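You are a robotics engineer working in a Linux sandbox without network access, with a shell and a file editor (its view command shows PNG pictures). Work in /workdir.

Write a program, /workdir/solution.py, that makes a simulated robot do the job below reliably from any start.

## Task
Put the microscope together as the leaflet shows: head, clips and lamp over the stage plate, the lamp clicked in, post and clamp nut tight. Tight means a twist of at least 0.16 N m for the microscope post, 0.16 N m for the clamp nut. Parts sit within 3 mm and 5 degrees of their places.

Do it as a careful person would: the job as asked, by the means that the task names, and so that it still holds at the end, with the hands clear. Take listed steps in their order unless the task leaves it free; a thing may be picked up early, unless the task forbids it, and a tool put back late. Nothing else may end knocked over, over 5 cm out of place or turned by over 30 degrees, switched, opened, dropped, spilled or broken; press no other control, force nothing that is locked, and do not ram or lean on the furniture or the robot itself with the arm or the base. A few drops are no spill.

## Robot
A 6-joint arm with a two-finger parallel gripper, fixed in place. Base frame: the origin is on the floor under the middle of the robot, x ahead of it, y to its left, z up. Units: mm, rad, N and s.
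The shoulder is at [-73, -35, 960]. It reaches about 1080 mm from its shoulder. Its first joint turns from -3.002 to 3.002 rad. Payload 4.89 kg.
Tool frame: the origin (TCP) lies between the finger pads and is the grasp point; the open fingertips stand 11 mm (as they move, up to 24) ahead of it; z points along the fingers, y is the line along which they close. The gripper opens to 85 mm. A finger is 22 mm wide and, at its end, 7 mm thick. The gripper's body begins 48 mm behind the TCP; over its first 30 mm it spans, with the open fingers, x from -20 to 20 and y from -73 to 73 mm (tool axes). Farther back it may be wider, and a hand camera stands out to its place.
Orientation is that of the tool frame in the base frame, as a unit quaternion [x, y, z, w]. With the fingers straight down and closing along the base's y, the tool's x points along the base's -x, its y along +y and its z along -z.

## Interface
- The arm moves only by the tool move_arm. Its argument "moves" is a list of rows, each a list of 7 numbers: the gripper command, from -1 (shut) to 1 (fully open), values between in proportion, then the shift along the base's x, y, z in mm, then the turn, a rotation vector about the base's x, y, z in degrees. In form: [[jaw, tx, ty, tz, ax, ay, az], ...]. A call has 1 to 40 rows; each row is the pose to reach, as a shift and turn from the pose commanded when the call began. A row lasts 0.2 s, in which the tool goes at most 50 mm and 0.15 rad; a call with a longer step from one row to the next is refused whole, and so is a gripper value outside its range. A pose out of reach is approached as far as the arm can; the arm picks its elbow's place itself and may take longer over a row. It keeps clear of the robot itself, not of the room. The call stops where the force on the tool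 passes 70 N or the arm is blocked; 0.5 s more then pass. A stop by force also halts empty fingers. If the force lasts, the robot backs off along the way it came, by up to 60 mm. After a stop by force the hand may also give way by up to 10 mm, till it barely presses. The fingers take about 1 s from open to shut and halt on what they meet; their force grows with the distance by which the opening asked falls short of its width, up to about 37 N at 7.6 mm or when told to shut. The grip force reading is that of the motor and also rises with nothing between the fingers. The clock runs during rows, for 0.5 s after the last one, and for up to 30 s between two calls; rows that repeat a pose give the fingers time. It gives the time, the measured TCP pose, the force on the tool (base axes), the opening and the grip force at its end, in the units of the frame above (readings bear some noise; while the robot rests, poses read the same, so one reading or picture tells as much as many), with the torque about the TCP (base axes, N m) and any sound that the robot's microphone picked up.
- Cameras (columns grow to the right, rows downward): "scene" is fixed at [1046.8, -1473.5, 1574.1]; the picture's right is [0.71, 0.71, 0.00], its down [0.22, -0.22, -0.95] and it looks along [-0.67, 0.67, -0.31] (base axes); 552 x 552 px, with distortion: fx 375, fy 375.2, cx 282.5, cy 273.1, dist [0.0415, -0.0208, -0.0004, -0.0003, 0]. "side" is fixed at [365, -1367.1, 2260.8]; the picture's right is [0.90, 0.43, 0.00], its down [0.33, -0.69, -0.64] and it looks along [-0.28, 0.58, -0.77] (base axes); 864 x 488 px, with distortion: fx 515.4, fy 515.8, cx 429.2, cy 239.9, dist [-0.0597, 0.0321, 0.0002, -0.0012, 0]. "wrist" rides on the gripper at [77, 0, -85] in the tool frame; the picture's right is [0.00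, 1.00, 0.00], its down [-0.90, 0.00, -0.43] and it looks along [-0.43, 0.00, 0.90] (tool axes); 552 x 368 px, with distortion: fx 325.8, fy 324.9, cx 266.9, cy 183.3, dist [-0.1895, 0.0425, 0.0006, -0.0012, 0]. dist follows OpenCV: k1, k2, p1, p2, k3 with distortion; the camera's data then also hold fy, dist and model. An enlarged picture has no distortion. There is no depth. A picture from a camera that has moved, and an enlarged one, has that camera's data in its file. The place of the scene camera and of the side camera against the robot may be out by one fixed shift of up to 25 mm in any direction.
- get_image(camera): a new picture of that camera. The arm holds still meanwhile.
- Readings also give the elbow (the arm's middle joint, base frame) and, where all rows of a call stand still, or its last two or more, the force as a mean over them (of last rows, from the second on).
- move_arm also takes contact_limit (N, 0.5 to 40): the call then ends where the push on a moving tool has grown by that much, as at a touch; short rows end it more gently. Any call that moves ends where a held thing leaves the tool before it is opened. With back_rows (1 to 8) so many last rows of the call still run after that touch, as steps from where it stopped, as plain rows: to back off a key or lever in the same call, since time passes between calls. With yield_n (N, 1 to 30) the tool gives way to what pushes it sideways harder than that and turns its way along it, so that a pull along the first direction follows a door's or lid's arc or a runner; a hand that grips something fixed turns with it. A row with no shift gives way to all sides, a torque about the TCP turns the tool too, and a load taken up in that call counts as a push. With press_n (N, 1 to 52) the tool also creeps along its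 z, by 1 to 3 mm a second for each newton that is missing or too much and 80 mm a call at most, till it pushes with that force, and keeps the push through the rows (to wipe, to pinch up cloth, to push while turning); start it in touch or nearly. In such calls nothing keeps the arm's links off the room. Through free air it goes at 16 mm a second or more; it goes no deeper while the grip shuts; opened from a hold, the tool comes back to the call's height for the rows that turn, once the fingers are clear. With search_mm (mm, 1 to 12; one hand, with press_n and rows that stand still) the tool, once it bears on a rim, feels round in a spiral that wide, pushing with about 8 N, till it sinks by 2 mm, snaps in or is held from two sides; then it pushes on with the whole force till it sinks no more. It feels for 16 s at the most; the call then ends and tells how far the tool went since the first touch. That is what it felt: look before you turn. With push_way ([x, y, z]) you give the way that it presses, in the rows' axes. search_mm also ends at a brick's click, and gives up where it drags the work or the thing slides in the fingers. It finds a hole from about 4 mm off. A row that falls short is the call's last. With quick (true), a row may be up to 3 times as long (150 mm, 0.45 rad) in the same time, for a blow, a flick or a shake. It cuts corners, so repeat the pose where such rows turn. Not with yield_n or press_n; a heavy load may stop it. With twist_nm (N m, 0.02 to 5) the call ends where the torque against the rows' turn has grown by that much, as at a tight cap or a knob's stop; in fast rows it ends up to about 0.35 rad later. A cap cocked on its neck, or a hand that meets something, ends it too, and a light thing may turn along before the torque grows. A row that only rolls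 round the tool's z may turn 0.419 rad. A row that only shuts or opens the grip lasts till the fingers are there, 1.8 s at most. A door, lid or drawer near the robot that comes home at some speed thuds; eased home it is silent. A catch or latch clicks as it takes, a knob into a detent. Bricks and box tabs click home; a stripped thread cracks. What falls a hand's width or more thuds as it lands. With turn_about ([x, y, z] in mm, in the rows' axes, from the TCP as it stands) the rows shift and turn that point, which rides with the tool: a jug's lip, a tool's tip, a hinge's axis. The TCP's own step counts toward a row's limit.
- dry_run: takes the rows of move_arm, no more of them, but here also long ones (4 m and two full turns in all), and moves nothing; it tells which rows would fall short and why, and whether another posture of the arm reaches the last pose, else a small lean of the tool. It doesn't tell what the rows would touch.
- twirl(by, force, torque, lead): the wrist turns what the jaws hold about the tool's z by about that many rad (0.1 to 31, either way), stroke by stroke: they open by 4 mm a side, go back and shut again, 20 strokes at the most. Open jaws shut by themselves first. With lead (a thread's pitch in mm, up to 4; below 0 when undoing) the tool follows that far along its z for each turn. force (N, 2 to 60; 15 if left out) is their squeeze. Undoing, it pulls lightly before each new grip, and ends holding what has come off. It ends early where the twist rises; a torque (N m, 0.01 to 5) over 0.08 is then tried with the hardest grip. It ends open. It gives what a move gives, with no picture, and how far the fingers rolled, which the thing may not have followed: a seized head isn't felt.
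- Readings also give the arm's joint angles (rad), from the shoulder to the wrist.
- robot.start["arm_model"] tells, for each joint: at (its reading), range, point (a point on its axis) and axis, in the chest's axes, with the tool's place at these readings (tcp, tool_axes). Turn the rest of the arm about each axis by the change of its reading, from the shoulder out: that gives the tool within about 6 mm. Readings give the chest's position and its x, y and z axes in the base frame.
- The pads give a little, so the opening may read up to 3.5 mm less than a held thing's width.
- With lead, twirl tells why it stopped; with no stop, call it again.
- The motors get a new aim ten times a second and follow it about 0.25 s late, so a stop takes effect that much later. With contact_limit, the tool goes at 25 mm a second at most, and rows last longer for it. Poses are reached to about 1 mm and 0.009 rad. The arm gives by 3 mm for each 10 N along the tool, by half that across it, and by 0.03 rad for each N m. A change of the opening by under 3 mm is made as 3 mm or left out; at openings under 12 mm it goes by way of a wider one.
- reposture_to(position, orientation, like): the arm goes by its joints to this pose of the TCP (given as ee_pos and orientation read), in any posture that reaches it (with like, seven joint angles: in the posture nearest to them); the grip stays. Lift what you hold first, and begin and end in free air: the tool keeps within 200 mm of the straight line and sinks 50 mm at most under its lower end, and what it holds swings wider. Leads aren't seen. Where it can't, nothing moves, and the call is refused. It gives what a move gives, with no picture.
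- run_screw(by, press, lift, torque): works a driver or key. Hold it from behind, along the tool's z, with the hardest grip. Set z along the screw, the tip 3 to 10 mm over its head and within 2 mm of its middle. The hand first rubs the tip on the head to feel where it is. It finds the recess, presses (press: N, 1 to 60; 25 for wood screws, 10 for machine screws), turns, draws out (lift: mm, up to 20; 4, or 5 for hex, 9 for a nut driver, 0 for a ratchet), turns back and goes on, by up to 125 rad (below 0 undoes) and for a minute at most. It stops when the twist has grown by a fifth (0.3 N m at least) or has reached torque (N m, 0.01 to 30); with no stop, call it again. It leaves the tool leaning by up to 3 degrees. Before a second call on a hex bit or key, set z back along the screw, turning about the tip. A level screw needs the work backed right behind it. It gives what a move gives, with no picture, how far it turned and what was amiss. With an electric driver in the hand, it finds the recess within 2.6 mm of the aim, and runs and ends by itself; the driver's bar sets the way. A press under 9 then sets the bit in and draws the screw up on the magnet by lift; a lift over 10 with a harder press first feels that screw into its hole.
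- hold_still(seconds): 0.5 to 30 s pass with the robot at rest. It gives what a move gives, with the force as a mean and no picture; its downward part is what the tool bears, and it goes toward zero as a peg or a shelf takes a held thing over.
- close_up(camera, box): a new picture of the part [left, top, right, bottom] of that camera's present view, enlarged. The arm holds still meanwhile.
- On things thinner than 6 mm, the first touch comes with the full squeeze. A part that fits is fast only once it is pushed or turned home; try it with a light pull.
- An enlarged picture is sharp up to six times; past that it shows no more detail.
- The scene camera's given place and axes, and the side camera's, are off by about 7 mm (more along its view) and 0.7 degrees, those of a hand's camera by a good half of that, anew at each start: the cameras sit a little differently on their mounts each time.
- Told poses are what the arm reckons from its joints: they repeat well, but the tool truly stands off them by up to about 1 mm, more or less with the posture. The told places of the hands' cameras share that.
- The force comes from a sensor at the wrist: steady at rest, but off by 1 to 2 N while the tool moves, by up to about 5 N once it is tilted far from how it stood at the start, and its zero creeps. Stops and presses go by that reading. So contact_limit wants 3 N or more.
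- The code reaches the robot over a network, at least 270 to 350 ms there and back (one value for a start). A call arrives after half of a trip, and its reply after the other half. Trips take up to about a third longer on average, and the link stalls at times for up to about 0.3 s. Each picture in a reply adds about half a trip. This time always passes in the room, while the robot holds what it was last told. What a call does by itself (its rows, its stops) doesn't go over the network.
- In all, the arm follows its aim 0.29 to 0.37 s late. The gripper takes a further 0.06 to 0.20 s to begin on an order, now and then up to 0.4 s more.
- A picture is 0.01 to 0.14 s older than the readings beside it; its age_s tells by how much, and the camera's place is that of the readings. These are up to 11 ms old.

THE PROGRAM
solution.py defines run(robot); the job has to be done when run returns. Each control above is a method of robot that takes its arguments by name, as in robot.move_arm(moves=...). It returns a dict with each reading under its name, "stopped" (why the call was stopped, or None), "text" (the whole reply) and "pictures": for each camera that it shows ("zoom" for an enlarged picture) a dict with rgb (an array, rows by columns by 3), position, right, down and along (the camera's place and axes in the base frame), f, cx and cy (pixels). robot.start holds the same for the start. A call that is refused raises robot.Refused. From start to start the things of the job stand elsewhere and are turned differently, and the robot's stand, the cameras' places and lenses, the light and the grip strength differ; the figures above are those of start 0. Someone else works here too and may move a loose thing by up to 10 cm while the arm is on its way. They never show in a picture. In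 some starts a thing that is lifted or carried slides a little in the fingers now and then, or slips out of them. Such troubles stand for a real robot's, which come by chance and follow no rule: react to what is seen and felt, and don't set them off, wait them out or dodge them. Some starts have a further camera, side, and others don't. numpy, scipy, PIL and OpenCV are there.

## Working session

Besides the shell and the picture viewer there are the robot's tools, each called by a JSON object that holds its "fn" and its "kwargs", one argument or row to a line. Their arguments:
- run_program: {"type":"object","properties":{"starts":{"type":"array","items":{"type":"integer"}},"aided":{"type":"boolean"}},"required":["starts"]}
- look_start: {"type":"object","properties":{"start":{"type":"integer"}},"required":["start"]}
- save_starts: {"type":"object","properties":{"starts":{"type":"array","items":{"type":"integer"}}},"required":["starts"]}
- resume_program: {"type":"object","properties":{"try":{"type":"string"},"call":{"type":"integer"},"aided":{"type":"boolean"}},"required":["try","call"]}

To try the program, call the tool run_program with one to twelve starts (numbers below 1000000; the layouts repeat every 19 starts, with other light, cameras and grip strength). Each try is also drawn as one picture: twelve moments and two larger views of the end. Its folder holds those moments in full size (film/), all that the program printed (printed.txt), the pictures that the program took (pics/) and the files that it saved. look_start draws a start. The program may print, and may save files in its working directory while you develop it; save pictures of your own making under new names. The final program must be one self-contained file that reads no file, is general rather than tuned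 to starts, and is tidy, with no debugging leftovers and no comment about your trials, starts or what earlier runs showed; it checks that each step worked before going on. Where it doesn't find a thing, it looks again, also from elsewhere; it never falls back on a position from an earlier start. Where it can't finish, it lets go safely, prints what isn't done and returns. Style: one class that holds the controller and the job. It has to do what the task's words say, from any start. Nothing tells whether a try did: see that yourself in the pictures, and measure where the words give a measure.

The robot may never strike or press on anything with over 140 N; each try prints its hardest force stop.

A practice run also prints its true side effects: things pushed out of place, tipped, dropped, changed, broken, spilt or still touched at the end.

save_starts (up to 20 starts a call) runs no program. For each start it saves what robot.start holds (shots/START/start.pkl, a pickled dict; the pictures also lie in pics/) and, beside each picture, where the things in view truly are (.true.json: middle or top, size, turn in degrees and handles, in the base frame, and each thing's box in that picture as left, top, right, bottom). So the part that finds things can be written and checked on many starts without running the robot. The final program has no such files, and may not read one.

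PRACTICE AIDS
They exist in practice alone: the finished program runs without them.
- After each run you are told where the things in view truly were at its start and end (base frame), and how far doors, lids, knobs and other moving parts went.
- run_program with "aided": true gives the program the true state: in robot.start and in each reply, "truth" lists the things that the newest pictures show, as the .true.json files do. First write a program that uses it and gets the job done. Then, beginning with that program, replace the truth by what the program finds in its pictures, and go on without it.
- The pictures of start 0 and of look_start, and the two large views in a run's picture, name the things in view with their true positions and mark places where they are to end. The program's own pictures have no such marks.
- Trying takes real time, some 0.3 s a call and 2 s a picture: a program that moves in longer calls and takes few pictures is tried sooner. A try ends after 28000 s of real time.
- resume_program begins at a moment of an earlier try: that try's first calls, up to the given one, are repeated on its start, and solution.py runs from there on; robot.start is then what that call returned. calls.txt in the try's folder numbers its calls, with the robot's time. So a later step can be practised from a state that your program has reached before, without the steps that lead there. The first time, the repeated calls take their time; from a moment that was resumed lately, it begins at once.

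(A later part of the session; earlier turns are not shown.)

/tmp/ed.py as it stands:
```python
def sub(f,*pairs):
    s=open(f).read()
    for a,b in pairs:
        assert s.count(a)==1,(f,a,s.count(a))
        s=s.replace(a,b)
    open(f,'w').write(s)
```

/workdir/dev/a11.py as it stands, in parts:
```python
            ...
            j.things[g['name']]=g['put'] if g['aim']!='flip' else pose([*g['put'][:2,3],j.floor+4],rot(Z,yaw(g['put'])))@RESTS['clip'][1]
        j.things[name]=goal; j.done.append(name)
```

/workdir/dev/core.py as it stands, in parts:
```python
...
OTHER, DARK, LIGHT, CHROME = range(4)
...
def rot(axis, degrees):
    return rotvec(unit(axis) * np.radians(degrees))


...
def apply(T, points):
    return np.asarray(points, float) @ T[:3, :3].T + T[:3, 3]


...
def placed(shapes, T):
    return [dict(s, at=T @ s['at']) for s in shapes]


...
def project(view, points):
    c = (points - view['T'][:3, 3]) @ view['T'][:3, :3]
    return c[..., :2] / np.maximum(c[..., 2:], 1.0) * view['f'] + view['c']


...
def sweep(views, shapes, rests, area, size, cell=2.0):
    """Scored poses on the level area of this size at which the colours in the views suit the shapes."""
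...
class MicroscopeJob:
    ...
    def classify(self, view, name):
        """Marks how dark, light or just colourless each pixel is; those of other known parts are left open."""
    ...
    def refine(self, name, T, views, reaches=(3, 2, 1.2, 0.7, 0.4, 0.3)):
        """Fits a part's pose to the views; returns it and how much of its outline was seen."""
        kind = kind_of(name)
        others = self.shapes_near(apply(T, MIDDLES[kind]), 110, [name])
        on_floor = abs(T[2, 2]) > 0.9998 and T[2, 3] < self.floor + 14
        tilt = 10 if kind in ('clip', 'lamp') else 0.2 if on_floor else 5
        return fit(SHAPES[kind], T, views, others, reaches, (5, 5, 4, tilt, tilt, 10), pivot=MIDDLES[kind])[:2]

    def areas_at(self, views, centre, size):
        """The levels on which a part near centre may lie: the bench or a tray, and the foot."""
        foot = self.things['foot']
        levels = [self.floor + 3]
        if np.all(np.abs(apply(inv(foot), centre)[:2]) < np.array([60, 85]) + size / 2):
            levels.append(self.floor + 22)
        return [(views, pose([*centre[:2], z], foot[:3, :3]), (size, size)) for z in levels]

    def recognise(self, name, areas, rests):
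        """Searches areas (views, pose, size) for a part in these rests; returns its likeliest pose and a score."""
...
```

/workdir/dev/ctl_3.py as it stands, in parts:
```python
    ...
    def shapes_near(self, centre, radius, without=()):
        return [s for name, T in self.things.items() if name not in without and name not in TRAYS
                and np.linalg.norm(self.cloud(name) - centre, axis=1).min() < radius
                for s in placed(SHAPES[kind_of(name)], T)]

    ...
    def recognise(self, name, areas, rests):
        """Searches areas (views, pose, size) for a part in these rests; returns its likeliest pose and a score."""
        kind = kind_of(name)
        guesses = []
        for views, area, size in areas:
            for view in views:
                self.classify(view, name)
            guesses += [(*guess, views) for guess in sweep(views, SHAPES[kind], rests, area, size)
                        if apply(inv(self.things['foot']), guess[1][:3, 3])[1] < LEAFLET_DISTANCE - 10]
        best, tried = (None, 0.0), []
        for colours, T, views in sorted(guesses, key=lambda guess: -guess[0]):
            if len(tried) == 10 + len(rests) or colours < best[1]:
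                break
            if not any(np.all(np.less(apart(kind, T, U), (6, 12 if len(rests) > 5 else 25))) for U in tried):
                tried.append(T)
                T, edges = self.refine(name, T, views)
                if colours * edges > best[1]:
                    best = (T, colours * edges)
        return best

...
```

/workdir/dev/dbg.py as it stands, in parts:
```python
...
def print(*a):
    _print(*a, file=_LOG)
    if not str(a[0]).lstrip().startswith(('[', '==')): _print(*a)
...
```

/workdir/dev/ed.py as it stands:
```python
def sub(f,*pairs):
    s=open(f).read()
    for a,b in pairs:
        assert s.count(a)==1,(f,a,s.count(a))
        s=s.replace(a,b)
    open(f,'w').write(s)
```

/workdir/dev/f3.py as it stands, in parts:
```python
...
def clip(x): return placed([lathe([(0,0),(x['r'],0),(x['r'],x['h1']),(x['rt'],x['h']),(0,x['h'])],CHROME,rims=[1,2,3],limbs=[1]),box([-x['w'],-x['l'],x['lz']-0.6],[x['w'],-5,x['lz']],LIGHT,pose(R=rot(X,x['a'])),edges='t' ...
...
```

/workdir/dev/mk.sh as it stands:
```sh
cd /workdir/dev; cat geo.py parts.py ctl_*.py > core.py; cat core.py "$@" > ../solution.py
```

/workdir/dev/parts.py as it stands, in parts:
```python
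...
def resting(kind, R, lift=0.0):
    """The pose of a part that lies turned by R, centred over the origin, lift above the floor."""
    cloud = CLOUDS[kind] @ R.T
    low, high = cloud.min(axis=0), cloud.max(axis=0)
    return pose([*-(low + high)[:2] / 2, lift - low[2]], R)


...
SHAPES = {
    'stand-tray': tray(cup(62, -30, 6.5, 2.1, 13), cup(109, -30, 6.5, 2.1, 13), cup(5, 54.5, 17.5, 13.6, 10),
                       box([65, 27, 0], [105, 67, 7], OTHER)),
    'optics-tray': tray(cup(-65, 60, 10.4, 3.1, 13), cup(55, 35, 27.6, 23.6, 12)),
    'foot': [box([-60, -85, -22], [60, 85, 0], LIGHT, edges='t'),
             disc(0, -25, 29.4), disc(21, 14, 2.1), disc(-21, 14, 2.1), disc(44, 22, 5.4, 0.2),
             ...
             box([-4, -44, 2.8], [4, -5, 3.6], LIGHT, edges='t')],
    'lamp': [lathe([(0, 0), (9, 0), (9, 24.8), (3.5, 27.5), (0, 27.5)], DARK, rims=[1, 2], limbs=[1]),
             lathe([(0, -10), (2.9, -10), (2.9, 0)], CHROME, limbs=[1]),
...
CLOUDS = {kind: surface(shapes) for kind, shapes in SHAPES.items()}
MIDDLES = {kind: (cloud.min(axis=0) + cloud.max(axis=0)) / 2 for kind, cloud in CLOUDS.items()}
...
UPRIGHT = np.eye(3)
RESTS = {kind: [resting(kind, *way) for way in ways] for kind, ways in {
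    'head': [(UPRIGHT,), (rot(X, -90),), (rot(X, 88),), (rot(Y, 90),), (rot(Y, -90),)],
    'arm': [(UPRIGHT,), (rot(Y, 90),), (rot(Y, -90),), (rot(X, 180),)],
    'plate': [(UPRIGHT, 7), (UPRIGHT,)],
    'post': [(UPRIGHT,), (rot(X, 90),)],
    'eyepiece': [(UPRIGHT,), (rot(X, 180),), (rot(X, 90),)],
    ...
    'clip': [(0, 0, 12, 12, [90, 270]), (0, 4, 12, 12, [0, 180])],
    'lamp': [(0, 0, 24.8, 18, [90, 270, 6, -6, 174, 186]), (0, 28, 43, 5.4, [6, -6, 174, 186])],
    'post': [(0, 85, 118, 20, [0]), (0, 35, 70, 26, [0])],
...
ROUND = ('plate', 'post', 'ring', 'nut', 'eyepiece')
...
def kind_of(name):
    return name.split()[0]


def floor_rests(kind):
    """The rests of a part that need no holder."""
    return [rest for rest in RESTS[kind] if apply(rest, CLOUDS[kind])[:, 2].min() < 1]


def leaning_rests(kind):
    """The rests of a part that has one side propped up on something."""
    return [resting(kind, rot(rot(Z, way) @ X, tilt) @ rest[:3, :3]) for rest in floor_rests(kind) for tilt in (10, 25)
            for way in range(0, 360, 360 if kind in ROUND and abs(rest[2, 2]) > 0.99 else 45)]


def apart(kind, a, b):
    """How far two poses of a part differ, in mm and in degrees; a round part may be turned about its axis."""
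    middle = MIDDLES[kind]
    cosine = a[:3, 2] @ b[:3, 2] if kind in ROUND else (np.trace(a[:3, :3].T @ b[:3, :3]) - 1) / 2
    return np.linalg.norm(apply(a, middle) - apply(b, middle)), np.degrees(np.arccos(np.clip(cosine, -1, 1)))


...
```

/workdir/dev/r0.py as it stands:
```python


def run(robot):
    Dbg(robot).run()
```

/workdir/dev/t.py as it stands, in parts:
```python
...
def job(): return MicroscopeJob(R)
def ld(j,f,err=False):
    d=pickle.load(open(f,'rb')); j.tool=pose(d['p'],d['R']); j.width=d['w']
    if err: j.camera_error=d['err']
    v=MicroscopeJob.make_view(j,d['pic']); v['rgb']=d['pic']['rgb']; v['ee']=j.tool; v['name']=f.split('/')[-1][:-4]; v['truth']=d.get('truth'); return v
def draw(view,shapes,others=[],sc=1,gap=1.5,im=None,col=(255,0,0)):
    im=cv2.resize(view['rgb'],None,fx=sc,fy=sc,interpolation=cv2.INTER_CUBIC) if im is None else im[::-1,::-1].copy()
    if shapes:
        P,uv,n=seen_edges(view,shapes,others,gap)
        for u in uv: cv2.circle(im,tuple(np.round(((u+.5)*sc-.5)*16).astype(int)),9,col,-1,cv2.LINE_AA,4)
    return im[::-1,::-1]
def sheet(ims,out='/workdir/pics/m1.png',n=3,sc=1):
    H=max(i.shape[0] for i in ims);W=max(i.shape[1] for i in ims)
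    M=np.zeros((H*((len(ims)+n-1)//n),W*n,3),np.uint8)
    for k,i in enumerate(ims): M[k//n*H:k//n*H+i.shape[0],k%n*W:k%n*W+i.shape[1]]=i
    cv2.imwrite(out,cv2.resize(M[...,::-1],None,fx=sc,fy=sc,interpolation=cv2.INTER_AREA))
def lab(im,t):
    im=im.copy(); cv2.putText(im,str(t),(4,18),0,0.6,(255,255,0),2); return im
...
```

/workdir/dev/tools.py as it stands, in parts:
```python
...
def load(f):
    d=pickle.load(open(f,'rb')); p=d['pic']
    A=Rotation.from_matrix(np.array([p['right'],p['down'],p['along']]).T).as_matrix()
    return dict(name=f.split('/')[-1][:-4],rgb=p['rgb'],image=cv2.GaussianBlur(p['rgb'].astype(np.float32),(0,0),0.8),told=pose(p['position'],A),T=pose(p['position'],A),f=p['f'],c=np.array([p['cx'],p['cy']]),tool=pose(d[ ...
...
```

```bash
cd /workdir/dev; ls ../runs/014_start1 | grep "^v" | sed -n '95,112p' | tr '\n' ' '; grep -n "search\|slipped" ../runs/014_start1/log.txt | head -5; cat > a22.py <<'E'
from t import *
j=job(); ims=[]
def case(run,ids,name,centre,size,rests):
    fs=[glob.glob(f'/workdir/runs/{run}/v{i:03d}*')[0] for i in ids]
    D=pickle.load(open(fs[0],'rb')); j.things=dict(D['things']); j.things.pop(name,None); j.white=D['white']; j.floor=D['floor']
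    vs=[ld(j,f,True) for f in fs]; t0=time.time()
    T,s=j.recognise(name,j.areas_at(vs,np.array(centre,float),size),rests)
    if T is None: print(run,name,'none'); return
    T,e=j.refine(name,T,vs)
    print(run,name,'score %.2f edges %.2f'%(s,e),apply(T,MIDDLES[kind_of(name)]),'tilt %.0f'%np.degrees(np.arccos(T[2,2])),'%.0fs'%(time.time()-t0))
    ims.append(lab(draw(vs[0],placed(SHAPES[kind_of(name)],T),gap=2),name))
case('015_start19',[60,62,64],'plate',[170,830,750],280,RESTS['plate'])
case('015_start19',[66,68,76,78],'plate',[181,869,750],64,leaning_rests('plate'))
case('015_start1',[148,150,152],'lamp',[290,640,750],280,RESTS['lamp'])
case('015_start1',[144,146],'lamp',[290,640,750],64,RESTS['lamp'])
case('015_start1',[144,146],'lamp',[285,630,750],64,leaning_rests('lamp'))
case('015_start35',[218,220,222],'head',[560,110,750],280,RESTS['head'])
sheet(ims)
E
python3 a22.py
```

```text
v255_arm.pkl v257_arm.pkl v259_arm.pkl v261_arm.pkl v263_arm.pkl v265_arm.pkl v267_arm.pkl v269_arm.pkl v271_arm.pkl v273_arm.pkl v275_arm.pkl v277_arm.pkl v281_arm.pkl v283_arm.pkl v285_arm.pkl v287_arm.pkl v289_arm.pkl v291_arm.pkl 015_start19 plate score 0.48 edges 0.57 [180.85 869.54 753.94] tilt 0 1s
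015_start19 plate score 0.77 edges 0.79 [181.47 868.48 751.69] tilt 9 0s
015_start1 lamp score 0.58 edges 0.75 [281.21 622.12 768.24] tilt 91 1s
015_start1 lamp score 0.39 edges 0.67 [281.22 622.09 769.43] tilt 90 1s
015_start1 lamp score 0.45 edges 0.70 [281.26 622.03 769.73] tilt 90 5s
015_start35 head score 0.12 edges 0.25 [517.52 121.34 786.74] tilt 89 2sgrep: ../runs/014_start1/log.txt: No such file or directory
```

View /workdir/pics/m1.png

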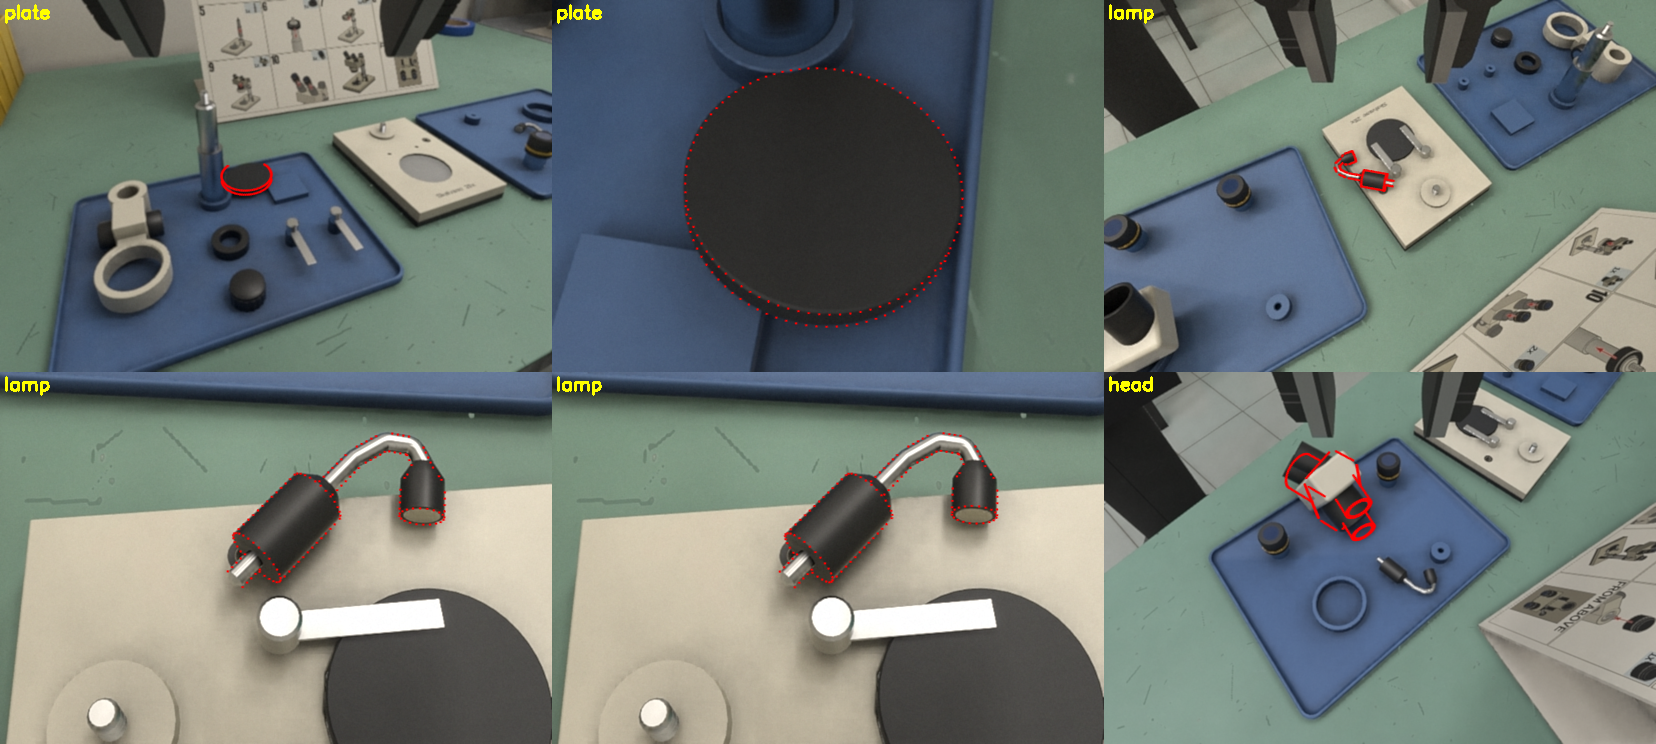

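```bash
cd /workdir/dev; cat tools.py; cat >> a22.py <<'E'
fs=[glob.glob(f'/workdir/runs/015_start35/v{i:03d}*')[0] for i in (218,220,222)]
vs=[ld(j,f,True) for f in fs]
for v in vs: j.classify(v,'head')
a=j.areas_at(vs,np.array([560,110,750.]),280)[0]
g=sorted(sweep(vs,SHAPES['head'],RESTS['head'],a[1],a[2]),key=lambda g:-g[0])[:6]
for s,T in g:
    U,e=j.refine('head',T,vs); U2,e2=j.refine('head',T,vs,(8,5,3,2,1.2,.7)); print(round(s,2),apply(T,MIDDLES['head']),T[:3,2],round(e,2),round(e2,2),apply(U2,MIDDLES['head']))
sheet([draw(v,placed(SHAPES['head'],g[0][1]),gap=2) for v in vs]+[np.dstack([np.nan_to_num(v['classes'][c],nan=.3)*255 for c in (DARK,LIGHT,OTHER)]).astype(np.uint8)[::-1,::-1] for v in vs])
E
python3 a22.py | tail -6
```

```text
import sys; sys.path.insert(0,'/workdir/dev')
from geo import *
import pickle, glob
from scipy.optimize import least_squares
def load(f):
    d=pickle.load(open(f,'rb')); p=d['pic']
    A=Rotation.from_matrix(np.array([p['right'],p['down'],p['along']]).T).as_matrix()
    return dict(name=f.split('/')[-1][:-4],rgb=p['rgb'],image=cv2.GaussianBlur(p['rgb'].astype(np.float32),(0,0),0.8),told=pose(p['position'],A),T=pose(p['position'],A),f=p['f'],c=np.array([p['cx'],p['cy']]),tool=pose(d['p'],d['R']),w=d['w'],q=d['q'],truth=d.get('truth'))
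def draw(view,shapes,others=[],sc=1,gap=1.0):
    im=cv2.resize(view['rgb'],None,fx=sc,fy=sc,interpolation=cv2.INTER_CUBIC)
    P,uv,n=seen_edges(view,shapes,others,gap)
    for u in uv: cv2.circle(im,tuple(np.round(((u+.5)*sc-.5)*16).astype(int)),10,(255,0,0),-1,cv2.LINE_AA,4)
    return im[::-1,::-1]
def sheet(ims,out,n=3):
    H=max(i.shape[0] for i in ims);W=max(i.shape[1] for i in ims)
    M=np.zeros((H*((len(ims)+n-1)//n),W*n,3),np.uint8)
    for k,i in enumerate(ims): M[k//n*H:k//n*H+i.shape[0],k%n*W:k%n*W+i.shape[1]]=i
    cv2.imwrite(out,M[...,::-1])
def dimfit(views,build,x0,free,reaches=(12,8,5,3,2,2),cam=None,prior=None):
    """build(params)->shapes; fits params in free; cam(view,params) sets view pose"""
    x=dict(x0)
    def at(x):
        if cam:
            for v in views: cam(v,x)
        return build(x)
    for reach in reaches:
        rows=[];res=[];wts=[]
        for v in views:
            sh=at(x); P,uv,n=seen_edges(v,sh,[],1.0)
            if len(P)==0: continue
            off,st=edge_offsets(v,uv,n,reach)
            J=[]
            from scipy.spatial import cKDTree
            for k in free:
                y=dict(x); h=0.02; y[k]+=h
                sh2=at(y); P2,t2=outline(sh2,v['T'][:3,3],1.0)
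                P0,_=outline(at(x),v['T'][:3,3],1.0); at(y)
                if len(P0)==len(P2): i=cKDTree(P0).query(P)[1]
                else:
                    y[k]-=2*h; h=-h; sh2=at(y); P2,t2=outline(sh2,v['T'][:3,3],1.0); i=cKDTree(P2).query(P)[1]
                J.append(np.sum((project(v,P2[i])-uv)*n,axis=1)/h)
            at(x)
            rows.append(np.array(J).T);res.append(off);wts.append(np.clip((st-1.5)/6,0,1))
        J=np.vstack(rows);r=np.concatenate(res);w0=np.concatenate(wts)
        d=np.zeros(len(free))
        for it in range(8):
            e=r-J@d; w=w0/(1+(e/(reach*0.3))**2)**2
            d=np.linalg.solve((J.T*w)@J+np.eye(len(free))*0.5,(J.T*w)@r)
        for k,dd in zip(free,d): x[k]+=dd
    at(x); e=r-J@d
    print('rms px',np.sqrt(np.sum(w*e*e)/w.sum()).round(3),'inl',np.mean((np.abs(e)<1)&(w0>0.3)).round(2),{k:round(float(x[k]),2) for k in free})
    return x
0.58 [511.8  121.86 795.4 ] [-0.  0.  1.] 0.17 0.2 [514.76 122.73 794.26]
0.58 [511.8  121.86 795.4 ] [-0.  0.  1.] 0.19 0.21 [514.55 123.14 795.42]
0.57 [517.84 117.87 786.65] [-0.86 -0.5  -0.  ] 0.21 0.25 [518.97 120.79 788.15]
0.56 [521.79 123.89 795.43] [-0.  0.  1.] 0.19 0.19 [520.69 124.04 795.47]
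0.56 [517.83 119.87 786.65] [-0.81 -0.59 -0.  ] 0.23 0.25 [518.18 122.13 785.77]
0.55 [511.8  119.86 795.4 ] [-0.  0.  1.] 0.17 0.22 [516.06 120.49 792.43]
```

View /workdir/pics/m1.png

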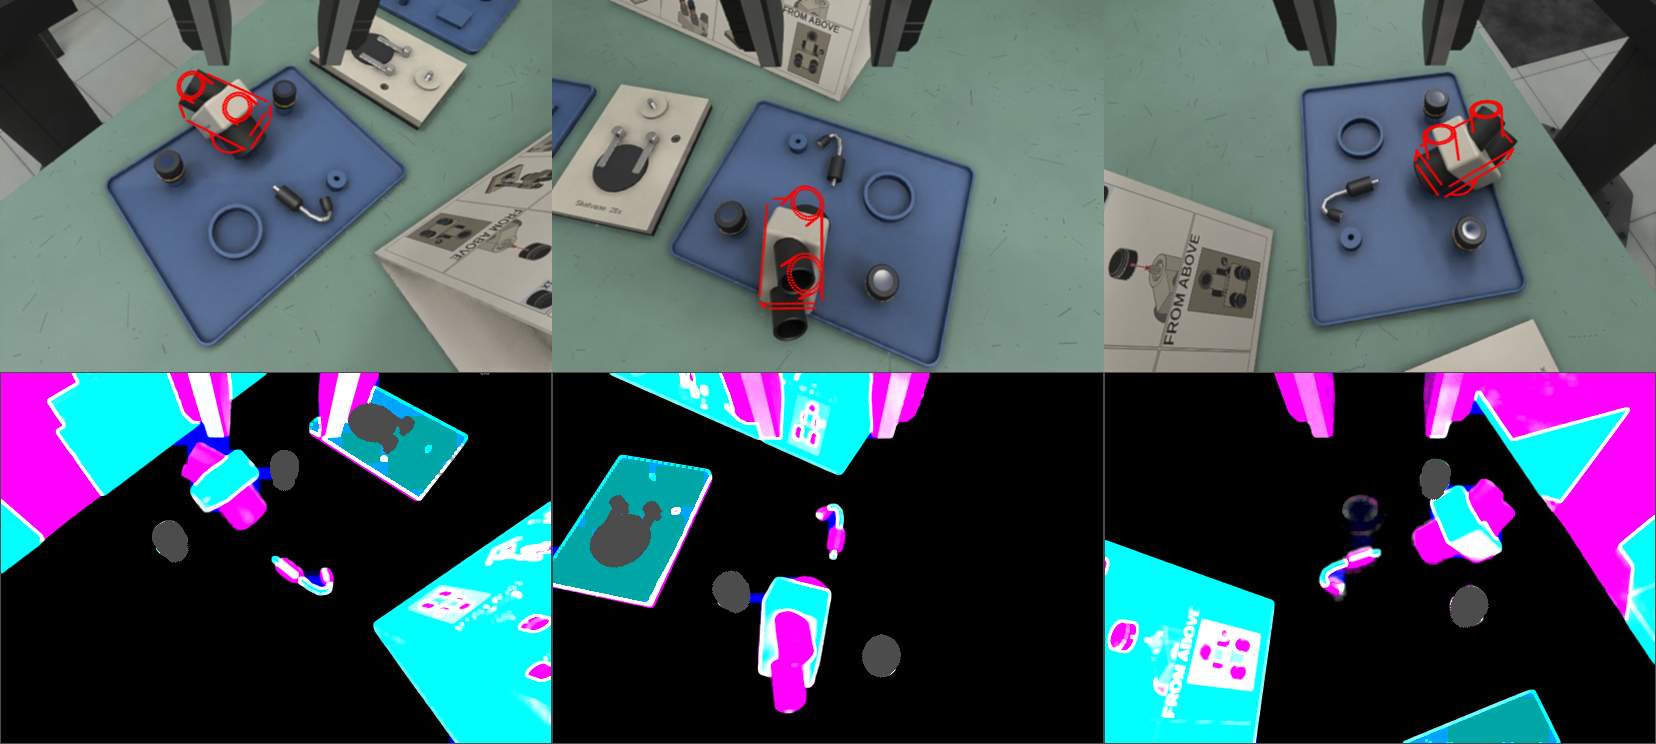

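```bash
cd /workdir/dev; cat > a23.py <<'E'
from t import *
from scipy.spatial import ConvexHull
N=40000; i=np.arange(N)+.5; z=1-2*i/N; a=i*np.pi*(3-5**.5); D=np.c_[np.sqrt(1-z*z)*np.cos(a),np.sqrt(1-z*z)*np.sin(a),z]
tree=KDTree(D); nb=tree.query(D,60)[1]
def com(kind):
    # solid centre by voxel casting
    c=CLOUDS[kind]; return c.mean(axis=0)
for kind in ('head','arm','lamp','clip','post','eyepiece','nut'):
    c=CLOUDS[kind]; H=c[ConvexHull(c).vertices]; m=com(kind)
    if kind=='clip': m=np.array([0,-1.5,5.])
    if kind=='lamp': m=np.array([0,-3,18.])
    h=((m-H)@D.T).max(axis=0)   # height when D is up
    nxt=nb[np.arange(N),h[nb].argmin(axis=1)]
    for _ in range(12): nxt=nxt[nxt]
    ids,cnt=np.unique(nxt,return_counts=True); out=[]
    for k in ids[np.argsort(-cnt)]:
        n=cnt[ids==k][0]; d=D[k]
        if kind in ROUND: d=np.array([0,np.hypot(*d[:2]),d[2]])
        for o in out:
            if o[0]@d>np.cos(np.radians(8)): o[1]+=n; break
        else: out.append([d,n,h[k]])
    print(kind,m); 
    for d,n,hh in out:
        if n/N>.004: print('   up',d,'share %.2f h %.1f'%(n/N,hh),'listed' if any(r[2,:3]@d>np.cos(np.radians(6)) for r in floor_rests(kind)) else 'NEW')
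E
python3 a23.py
```

```text
head [-0.   -1.08 56.04]
   up [0.   1.   0.03] share 0.31 h 24.7 listed
   up [ 0.   -1.   -0.01] share 0.23 h 26.3 listed
   up [ 0.   -0.83 -0.55] share 0.15 h 29.2 NEW
   up [ 1.   -0.   -0.01] share 0.07 h 44.1 listed
   up [-1.    0.    0.01] share 0.07 h 44.1 listed
   up [-0.    0.42 -0.91] share 0.06 h 44.7 NEW
   up [ 0.89 -0.    0.46] share 0.04 h 46.0 NEW
   up [-0.89 -0.01  0.46] share 0.04 h 46.1 NEW
   up [0.   0.01 1.  ] share 0.03 h 56.2 listed
arm [  0.   -37.7   19.65]
   up [0.01 0.06 1.  ] share 0.41 h 18.4 listed
   up [-0.01  0.02 -1.  ] share 0.32 h 20.3 listed
   up [-1.   -0.02  0.  ] share 0.12 h 28.8 listed
   up [ 1.   -0.02  0.  ] share 0.09 h 28.8 listed
   up [-0.94 -0.05  0.33] share 0.04 h 28.9 NEW
   up [ 0.94 -0.   -0.34] share 0.02 h 29.9 NEW
lamp [ 0. -3. 18.]
   up [ 1.    0.08 -0.  ] share 0.44 h 8.8 listed
   up [-1.    0.09 -0.  ] share 0.41 h 8.7 listed
   up [-0.55 -0.83 -0.  ] share 0.07 h 11.4 NEW
   up [-0.02 -1.    0.  ] share 0.03 h 11.9 NEW
   up [0.3  0.86 0.41] share 0.03 h 13.0 NEW
   up [0.04 0.9  0.43] share 0.02 h 13.1 NEW
clip [ 0.  -1.5  5. ]
   up [ 1.    0.03 -0.  ] share 0.38 h 5.9 listed
   up [-1.    0.04 -0.01] share 0.34 h 6.0 listed
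   up [-0.01  0.   -1.  ] share 0.14 h 7.6 NEW
   up [ 0.33 -0.95 -0.  ] share 0.05 h 7.3 NEW
   up [-0.55 -0.83 -0.  ] share 0.05 h 7.2 NEW
   up [-0.1 -1.  -0. ] share 0.04 h 7.4 NEW
post [-0.    0.   58.89]
   up [ 0.  1. -0.] share 0.99 h 13.0 listed
   up [0.   0.01 1.  ] share 0.01 h 59.0 listed
eyepiece [-0.    0.   24.46]
   up [ 0.    0.01 -1.  ] share 0.08 h 19.6 listed
   up [0.   0.01 1.  ] share 0.05 h 24.0 listed
   up [ 0.  1. -0.] share 0.87 h 14.3 listed
nut [-0.09 -0.    8.75]
   up [ 0.    0.06 -1.  ] share 0.28 h 9.2 listed
   up [0.   0.01 1.  ] share 0.26 h 8.2 listed
   up [ 0.  1. -0.] share 0.45 h 15.0 listed
```

```bash
cd /workdir/dev; cat > /tmp/e.py <<'E'
from ed import sub
s=open('parts.py').read()
a=s.index("def leaning_rests"); b=s.index("def apart(")
s=s[:a]+'''def any_rests(kind):
    """Poses of a part with any side up, as when it leans on something."""
    if kind in ROUND:
        return [resting(kind, rot(X, tilt)) for tilt in range(0, 181, 10)]
    return [resting(kind, rot(X, tilt) @ rot(Z, way)) for tilt in range(0, 181, 18)
            for way in np.linspace(0, 360, 1 + int(19 * np.sin(np.radians(tilt))), endpoint=False)]


'''+s[b:]
open('parts.py','w').write(s)
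sub('parts.py',("""    'head': [(UPRIGHT,), (rot(X, -90),), (rot(X, 88),), (rot(Y, 90),), (rot(Y, -90),)],""",
"""    'head': [(rot(X, tilt),) for tilt in (0, -90, 88, -123.5, 155)] + [(rot(Y, tilt),) for tilt in (90, -90, 62.5, -62.5)],"""))
sub('ctl_3.py',("leaning_rests","any_rests"),
("""            if len(tried) == 10 + len(rests) or colours < best[1]:
                break
            if not any(np.all(np.less(apart(kind, T, U), (6, 12 if len(rests) > 5 else 25))) for U in tried):
                tried.append(T)
                T, edges = self.refine(name, T, views)
""","""            if len(tried) == (40 if rough else 12) or colours < best[1]:
                break
            if not any(np.all(np.less(apart(kind, T, U), (6, 12 if rough else 25))) for U in tried):
                tried.append(T)
                if rough:
                    T = self.refine(name, T, views, (7, 5, 4))[0]
                T, edges = self.refine(name, T, views)
"""),
("""        best, tried = (None, 0.0), []
""","""        best, tried, rough = (None, 0.0), [], rests is not RESTS[kind]
"""))
E
python3 /tmp/e.py; sh mk.sh dbg.py r0.py; sed -i 's/leaning_rests/any_rests/; /^fs=/,$d' a22.py; echo "case('015_start35',[218,220,222],'head',[515,120,750],64,any_rests('head'))" >> a22.py; python3 a22.py
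cat > a24.py <<'E'
from t import *
j=job(); sets=[]; ims=[]
for run,ids,T0 in (('015_start35',[128,130],None),('015_start35',[261,263,276,278],None),('015_start1',[144,146],'f'),('015_start28',[126,128],None),('015_start1',[123,125],None)):
    fs=[glob.glob(f'/workdir/runs/{run}/v{i:03d}*')[0] for i in ids]
    D=pickle.load(open(fs[0],'rb')); j.things=dict(D['things']); j.white=D['white']; j.floor=D['floor']
    vs=[ld(j,f,True) for f in fs]
    T=j.things['lamp'] if T0 is None else j.recognise('lamp',j.areas_at(vs,np.array([285,630,750.]),64),RESTS['lamp'])[0]
    T,s=j.refine('lamp',T,vs); T,s=j.refine('lamp',T,vs); print(run,ids,s)
    sets.append((T,vs,j.shapes_near(T[:3,3],110,['lamp'])))
    for v in vs[:2]:
        im=draw(v,placed(SHAPES['lamp'],T),sets[-1][2],sc=2,gap=1); u=project(v,apply(T,MIDDLES['lamp']))*2; u=np.array(im.shape[1::-1])-u
        x,y=np.clip(u-[210,230],0,None).astype(int); ims.append(im[y:y+460,x:x+420])
sheet(ims[:8],n=4); pickle.dump(sets,open('/tmp/sets.pkl','wb'))
E
python3 a24.py
```

```text
015_start19 plate score 0.48 edges 0.57 [180.85 869.54 753.94] tilt 0 1s
015_start19 plate score 0.67 edges 0.79 [181.47 868.51 751.9 ] tilt 171 7s
015_start1 lamp score 0.58 edges 0.75 [281.21 622.12 768.24] tilt 91 1s
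015_start1 lamp score 0.39 edges 0.67 [281.22 622.09 769.43] tilt 90 1s
015_start1 lamp score 0.46 edges 0.70 [281.26 622.04 769.73] tilt 90 15s
015_start35 head score 0.55 edges 0.73 [506.21 120.99 789.21] tilt 60 3s
015_start35 head score 0.59 edges 0.76 [506.87 121.05 789.95] tilt 59 13s
015_start35 [128, 130] 0.5784263014793396
015_start35 [261, 263, 276, 278] 0.8114665150642395
015_start1 [144, 146] 0.6713017225265503
015_start28 [126, 128] 0.8128935098648071
015_start1 [123, 125] 0.6236677169799805
```

View /workdir/pics/m1.png

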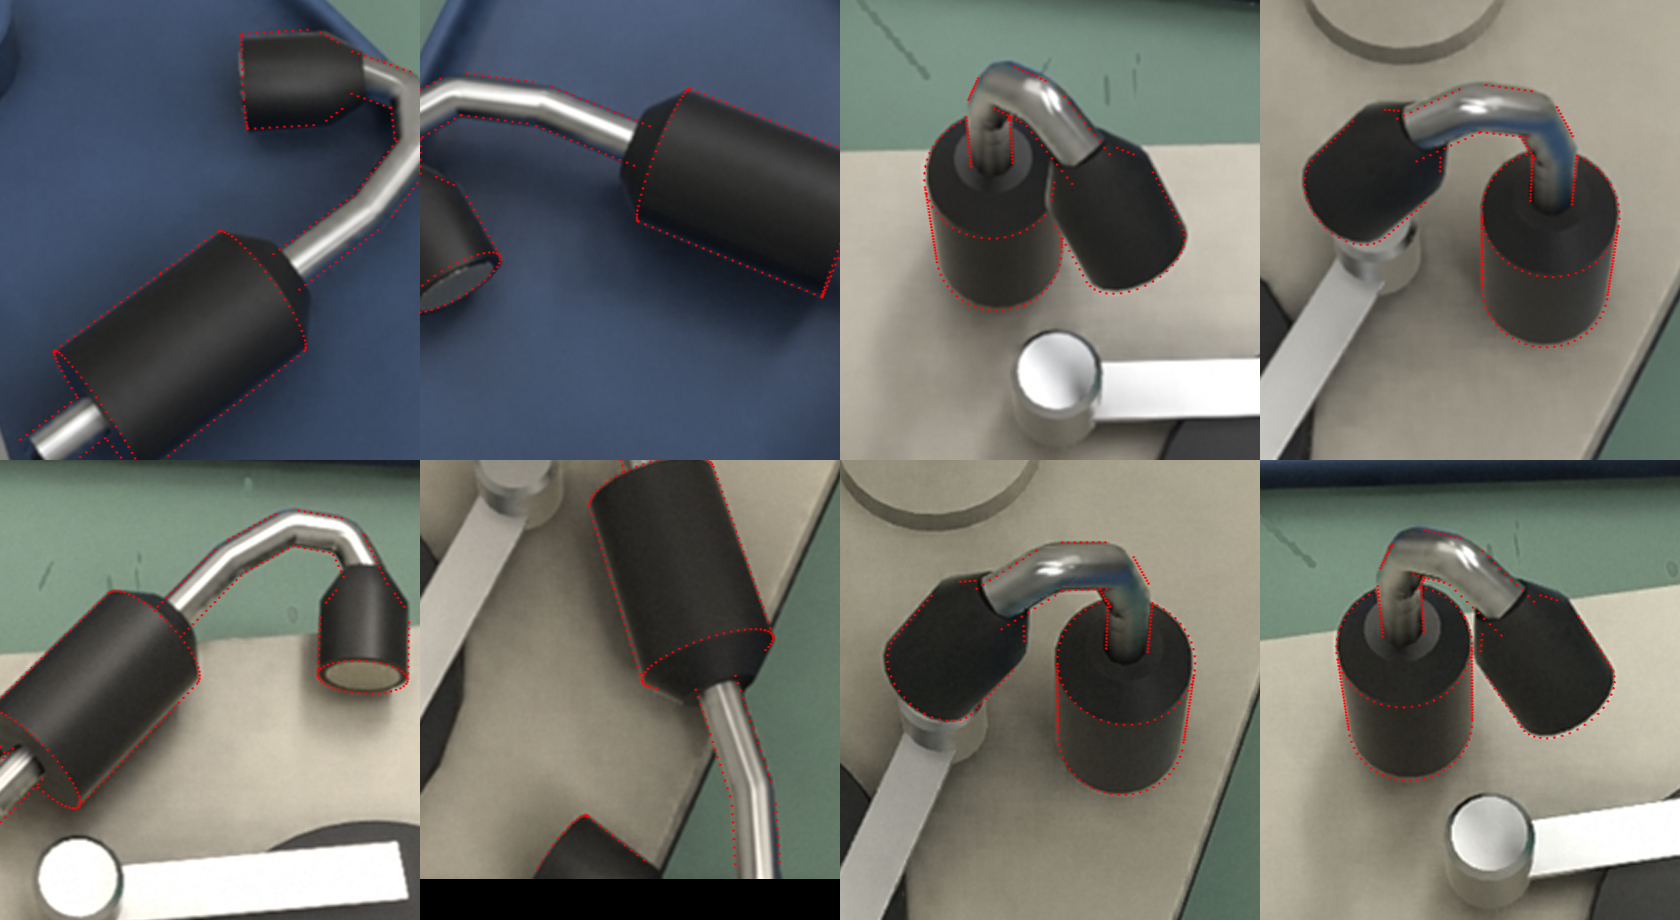

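```bash
cd /workdir/dev; cat > /tmp/e.py <<'E'
from ed import sub
sub('parts.py',("""        return [resting(kind, rot(X, tilt)) for tilt in range(0, 181, 10)]""","""        return [resting(kind, rot(X, tilt)) for tilt in range(0, 91 if kind in ('plate', 'ring') else 181, 10)]"""),
("(9, 24.8), (3.5, 27.5), (0, 27.5)], DARK, rims=[1, 2], limbs=[1])","(9, 24.8), (5.1, 29.6), (0, 29.6)], DARK, rims=[1, 2, 3], limbs=[1, 2])"),
("(0, 28, 43, 5.4,","(0, 30.5, 43, 5.4,"))
E
python3 /tmp/e.py; sh mk.sh dbg.py r0.py; python3 a24.py; sed -i '/if n in (11,15)/d; s/            if name==.plate.: break/            if name=="plate": goal=pose(3*Z)@goal/; s/j.things\[name\]=goal; j.done/j.things[name]=j.goal(name); j.done/' a11.py; (python3 a11.py 0 1 5 16 > o1.txt 2>&1 & python3 a11.py 9 11 15 7 > o2.txt 2>&1; wait); cat o1.txt o2.txt
```

```text
015_start35 [128, 130] 0.5343759059906006
015_start35 [261, 263, 276, 278] 0.7806143164634705
015_start1 [144, 146] 0.6472684741020203
015_start28 [126, 128] 0.7769500017166138
015_start1 [123, 125] 0.5737296342849731
0 eyepiece 1 floor cost 1.1 lean 0 (0 0) w 29 held 19.0 play 6 6 [-159.  -85.  -19.] 3.9s
0 lamp goal cost 6.6 lean -38 (52 37) w 18 held 7.0 play 3.5 6 [44. 22.  0.] 0.4s
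1 lamp floor cost 2.9 lean 105 (16 15) w 18 held 21.0 play 3.5 6 [-183.  -65.   -9.] 3.7s
1 lamp goal cost 5.6 lean 45 (45 45) w 18 held 11.0 play 6 6 [44. 22.  0.] 0.2s
5 lamp floor cost 2.6 lean -90 (0 3) w 18 held 16.0 play 3.5 6 [199. -54.  -9.] 5.1s
5 lamp goal cost 4.8 lean -38 (52 38) w 18 held 10.5 play 6 6 [44. 22.  0.] 0.3s
16 head floor cost 1.2 lean 0 (0 0) w 50 held 26.0 play 6 6 [227. -79. -18.] 6.4s
16 lamp floor cost 1.3 lean -82 (5 8) w 18 held 20.0 play 6 6 [221.  20.  -9.] 3.6s
16 lamp goal cost 6.4 lean 45 (45 45) w 18 held 11.0 play 6 6 [44. 22.  0.] 0.4s
9 lamp goal cost 4.7 lean 38 (44 38) w 18 held 12.0 play 6 6 [44. 22. -0.] 0.3s
9 post floor cost 1.2 lean -8 (8 8) w 20 held 32.0 play 6 6 [-150.  -79.  -18.] 1.0s
9 post goal cost 0.9 lean 0 (0 0) w 20 held 31.5 play 6 6 [ 0. 58.  4.] 0.1s
11 nut floor cost 2.0 lean 8 (7 8) w 30 held 11.0 play 6 6 [132.  22. -19.] 2.8s
11 clip 2 flip cost 4.6 lean 135 (35 51) w 12 held 7.0 play 6 6 [-195.  -73.   31.] 0.7s
11 clip 2 goal cost 2.8 lean 8 (9 8) w 12 held 7.5 play 6 6 [21. 14.  0.] 0.1s
11 eyepiece 2 floor cost 1.0 lean 0 (0 0) w 29 held 19.0 play 6 6 [-220.  -80.  -19.] 6.7s
11 lamp floor cost 1.6 lean -90 (1 2) w 18 held 20.0 play 6 6 [194. -51.  -9.] 4.1s
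11 lamp goal cost 4.8 lean -38 (52 38) w 18 held 10.5 play 6 6 [44. 22.  0.] 0.3s
15 lamp floor cost 2.3 lean 90 (9 12) w 18 held 16.0 play 6 6 [-185.  -70.   -9.] 4.3s
15 lamp goal cost 5.5 lean 45 (45 45) w 18 held 11.0 play 6 6 [44. 22.  0.] 0.2s
7 lamp goal cost 4.2 lean -30 (52 30) w 18 held 12.0 play 6 6 [44. 22.  0.] 0.3s
```

```bash
cd /workdir/dev; sed -i 's/DARK, rims=\[1, 2, 3\], limbs=\[1, 2\]),$/DARK, rims=[1, 2], limbs=[1, 2]),/' parts.py; grep -n "29.6" parts.py; sh mk.sh dbg.py r0.py; python3 a24.py
cat > sm.sh <<'E'
# sm.sh run-prefix : troubles and notable lines
for d in /workdir/runs/$1*; do echo "#### $(basename $d)"; grep -v "^   \[\|\] \(before\|base\|down\|shut\|grasp\|measure\|touch\|felt\|twirl\|inspect\|survey\|pressed\|foot\|flipped\) \|^== \|plan [a-z 0-9]* goal" $d/log.txt | cut -c1-120 | head -${2:-25}; grep "left the tool\|thud\|crack\|blocked\|force" $d/log.txt | cut -c1-160 | head -5;  grep "^== " $d/log.txt | awk '{printf "%s%s%s ", $4,$5,$2} END {print ""}'; done
E
```

```text
58:    'lamp': [lathe([(0, 0), (9, 0), (9, 24.8), (5.1, 29.6), (0, 29.6)], DARK, rims=[1, 2], limbs=[1, 2]),
015_start35 [128, 130] 0.5649888515472412
015_start35 [261, 263, 276, 278] 0.8071922063827515
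015_start1 [144, 146] 0.6964105367660522
015_start28 [126, 128] 0.8118677139282227
015_start1 [123, 125] 0.6072065830230713
```

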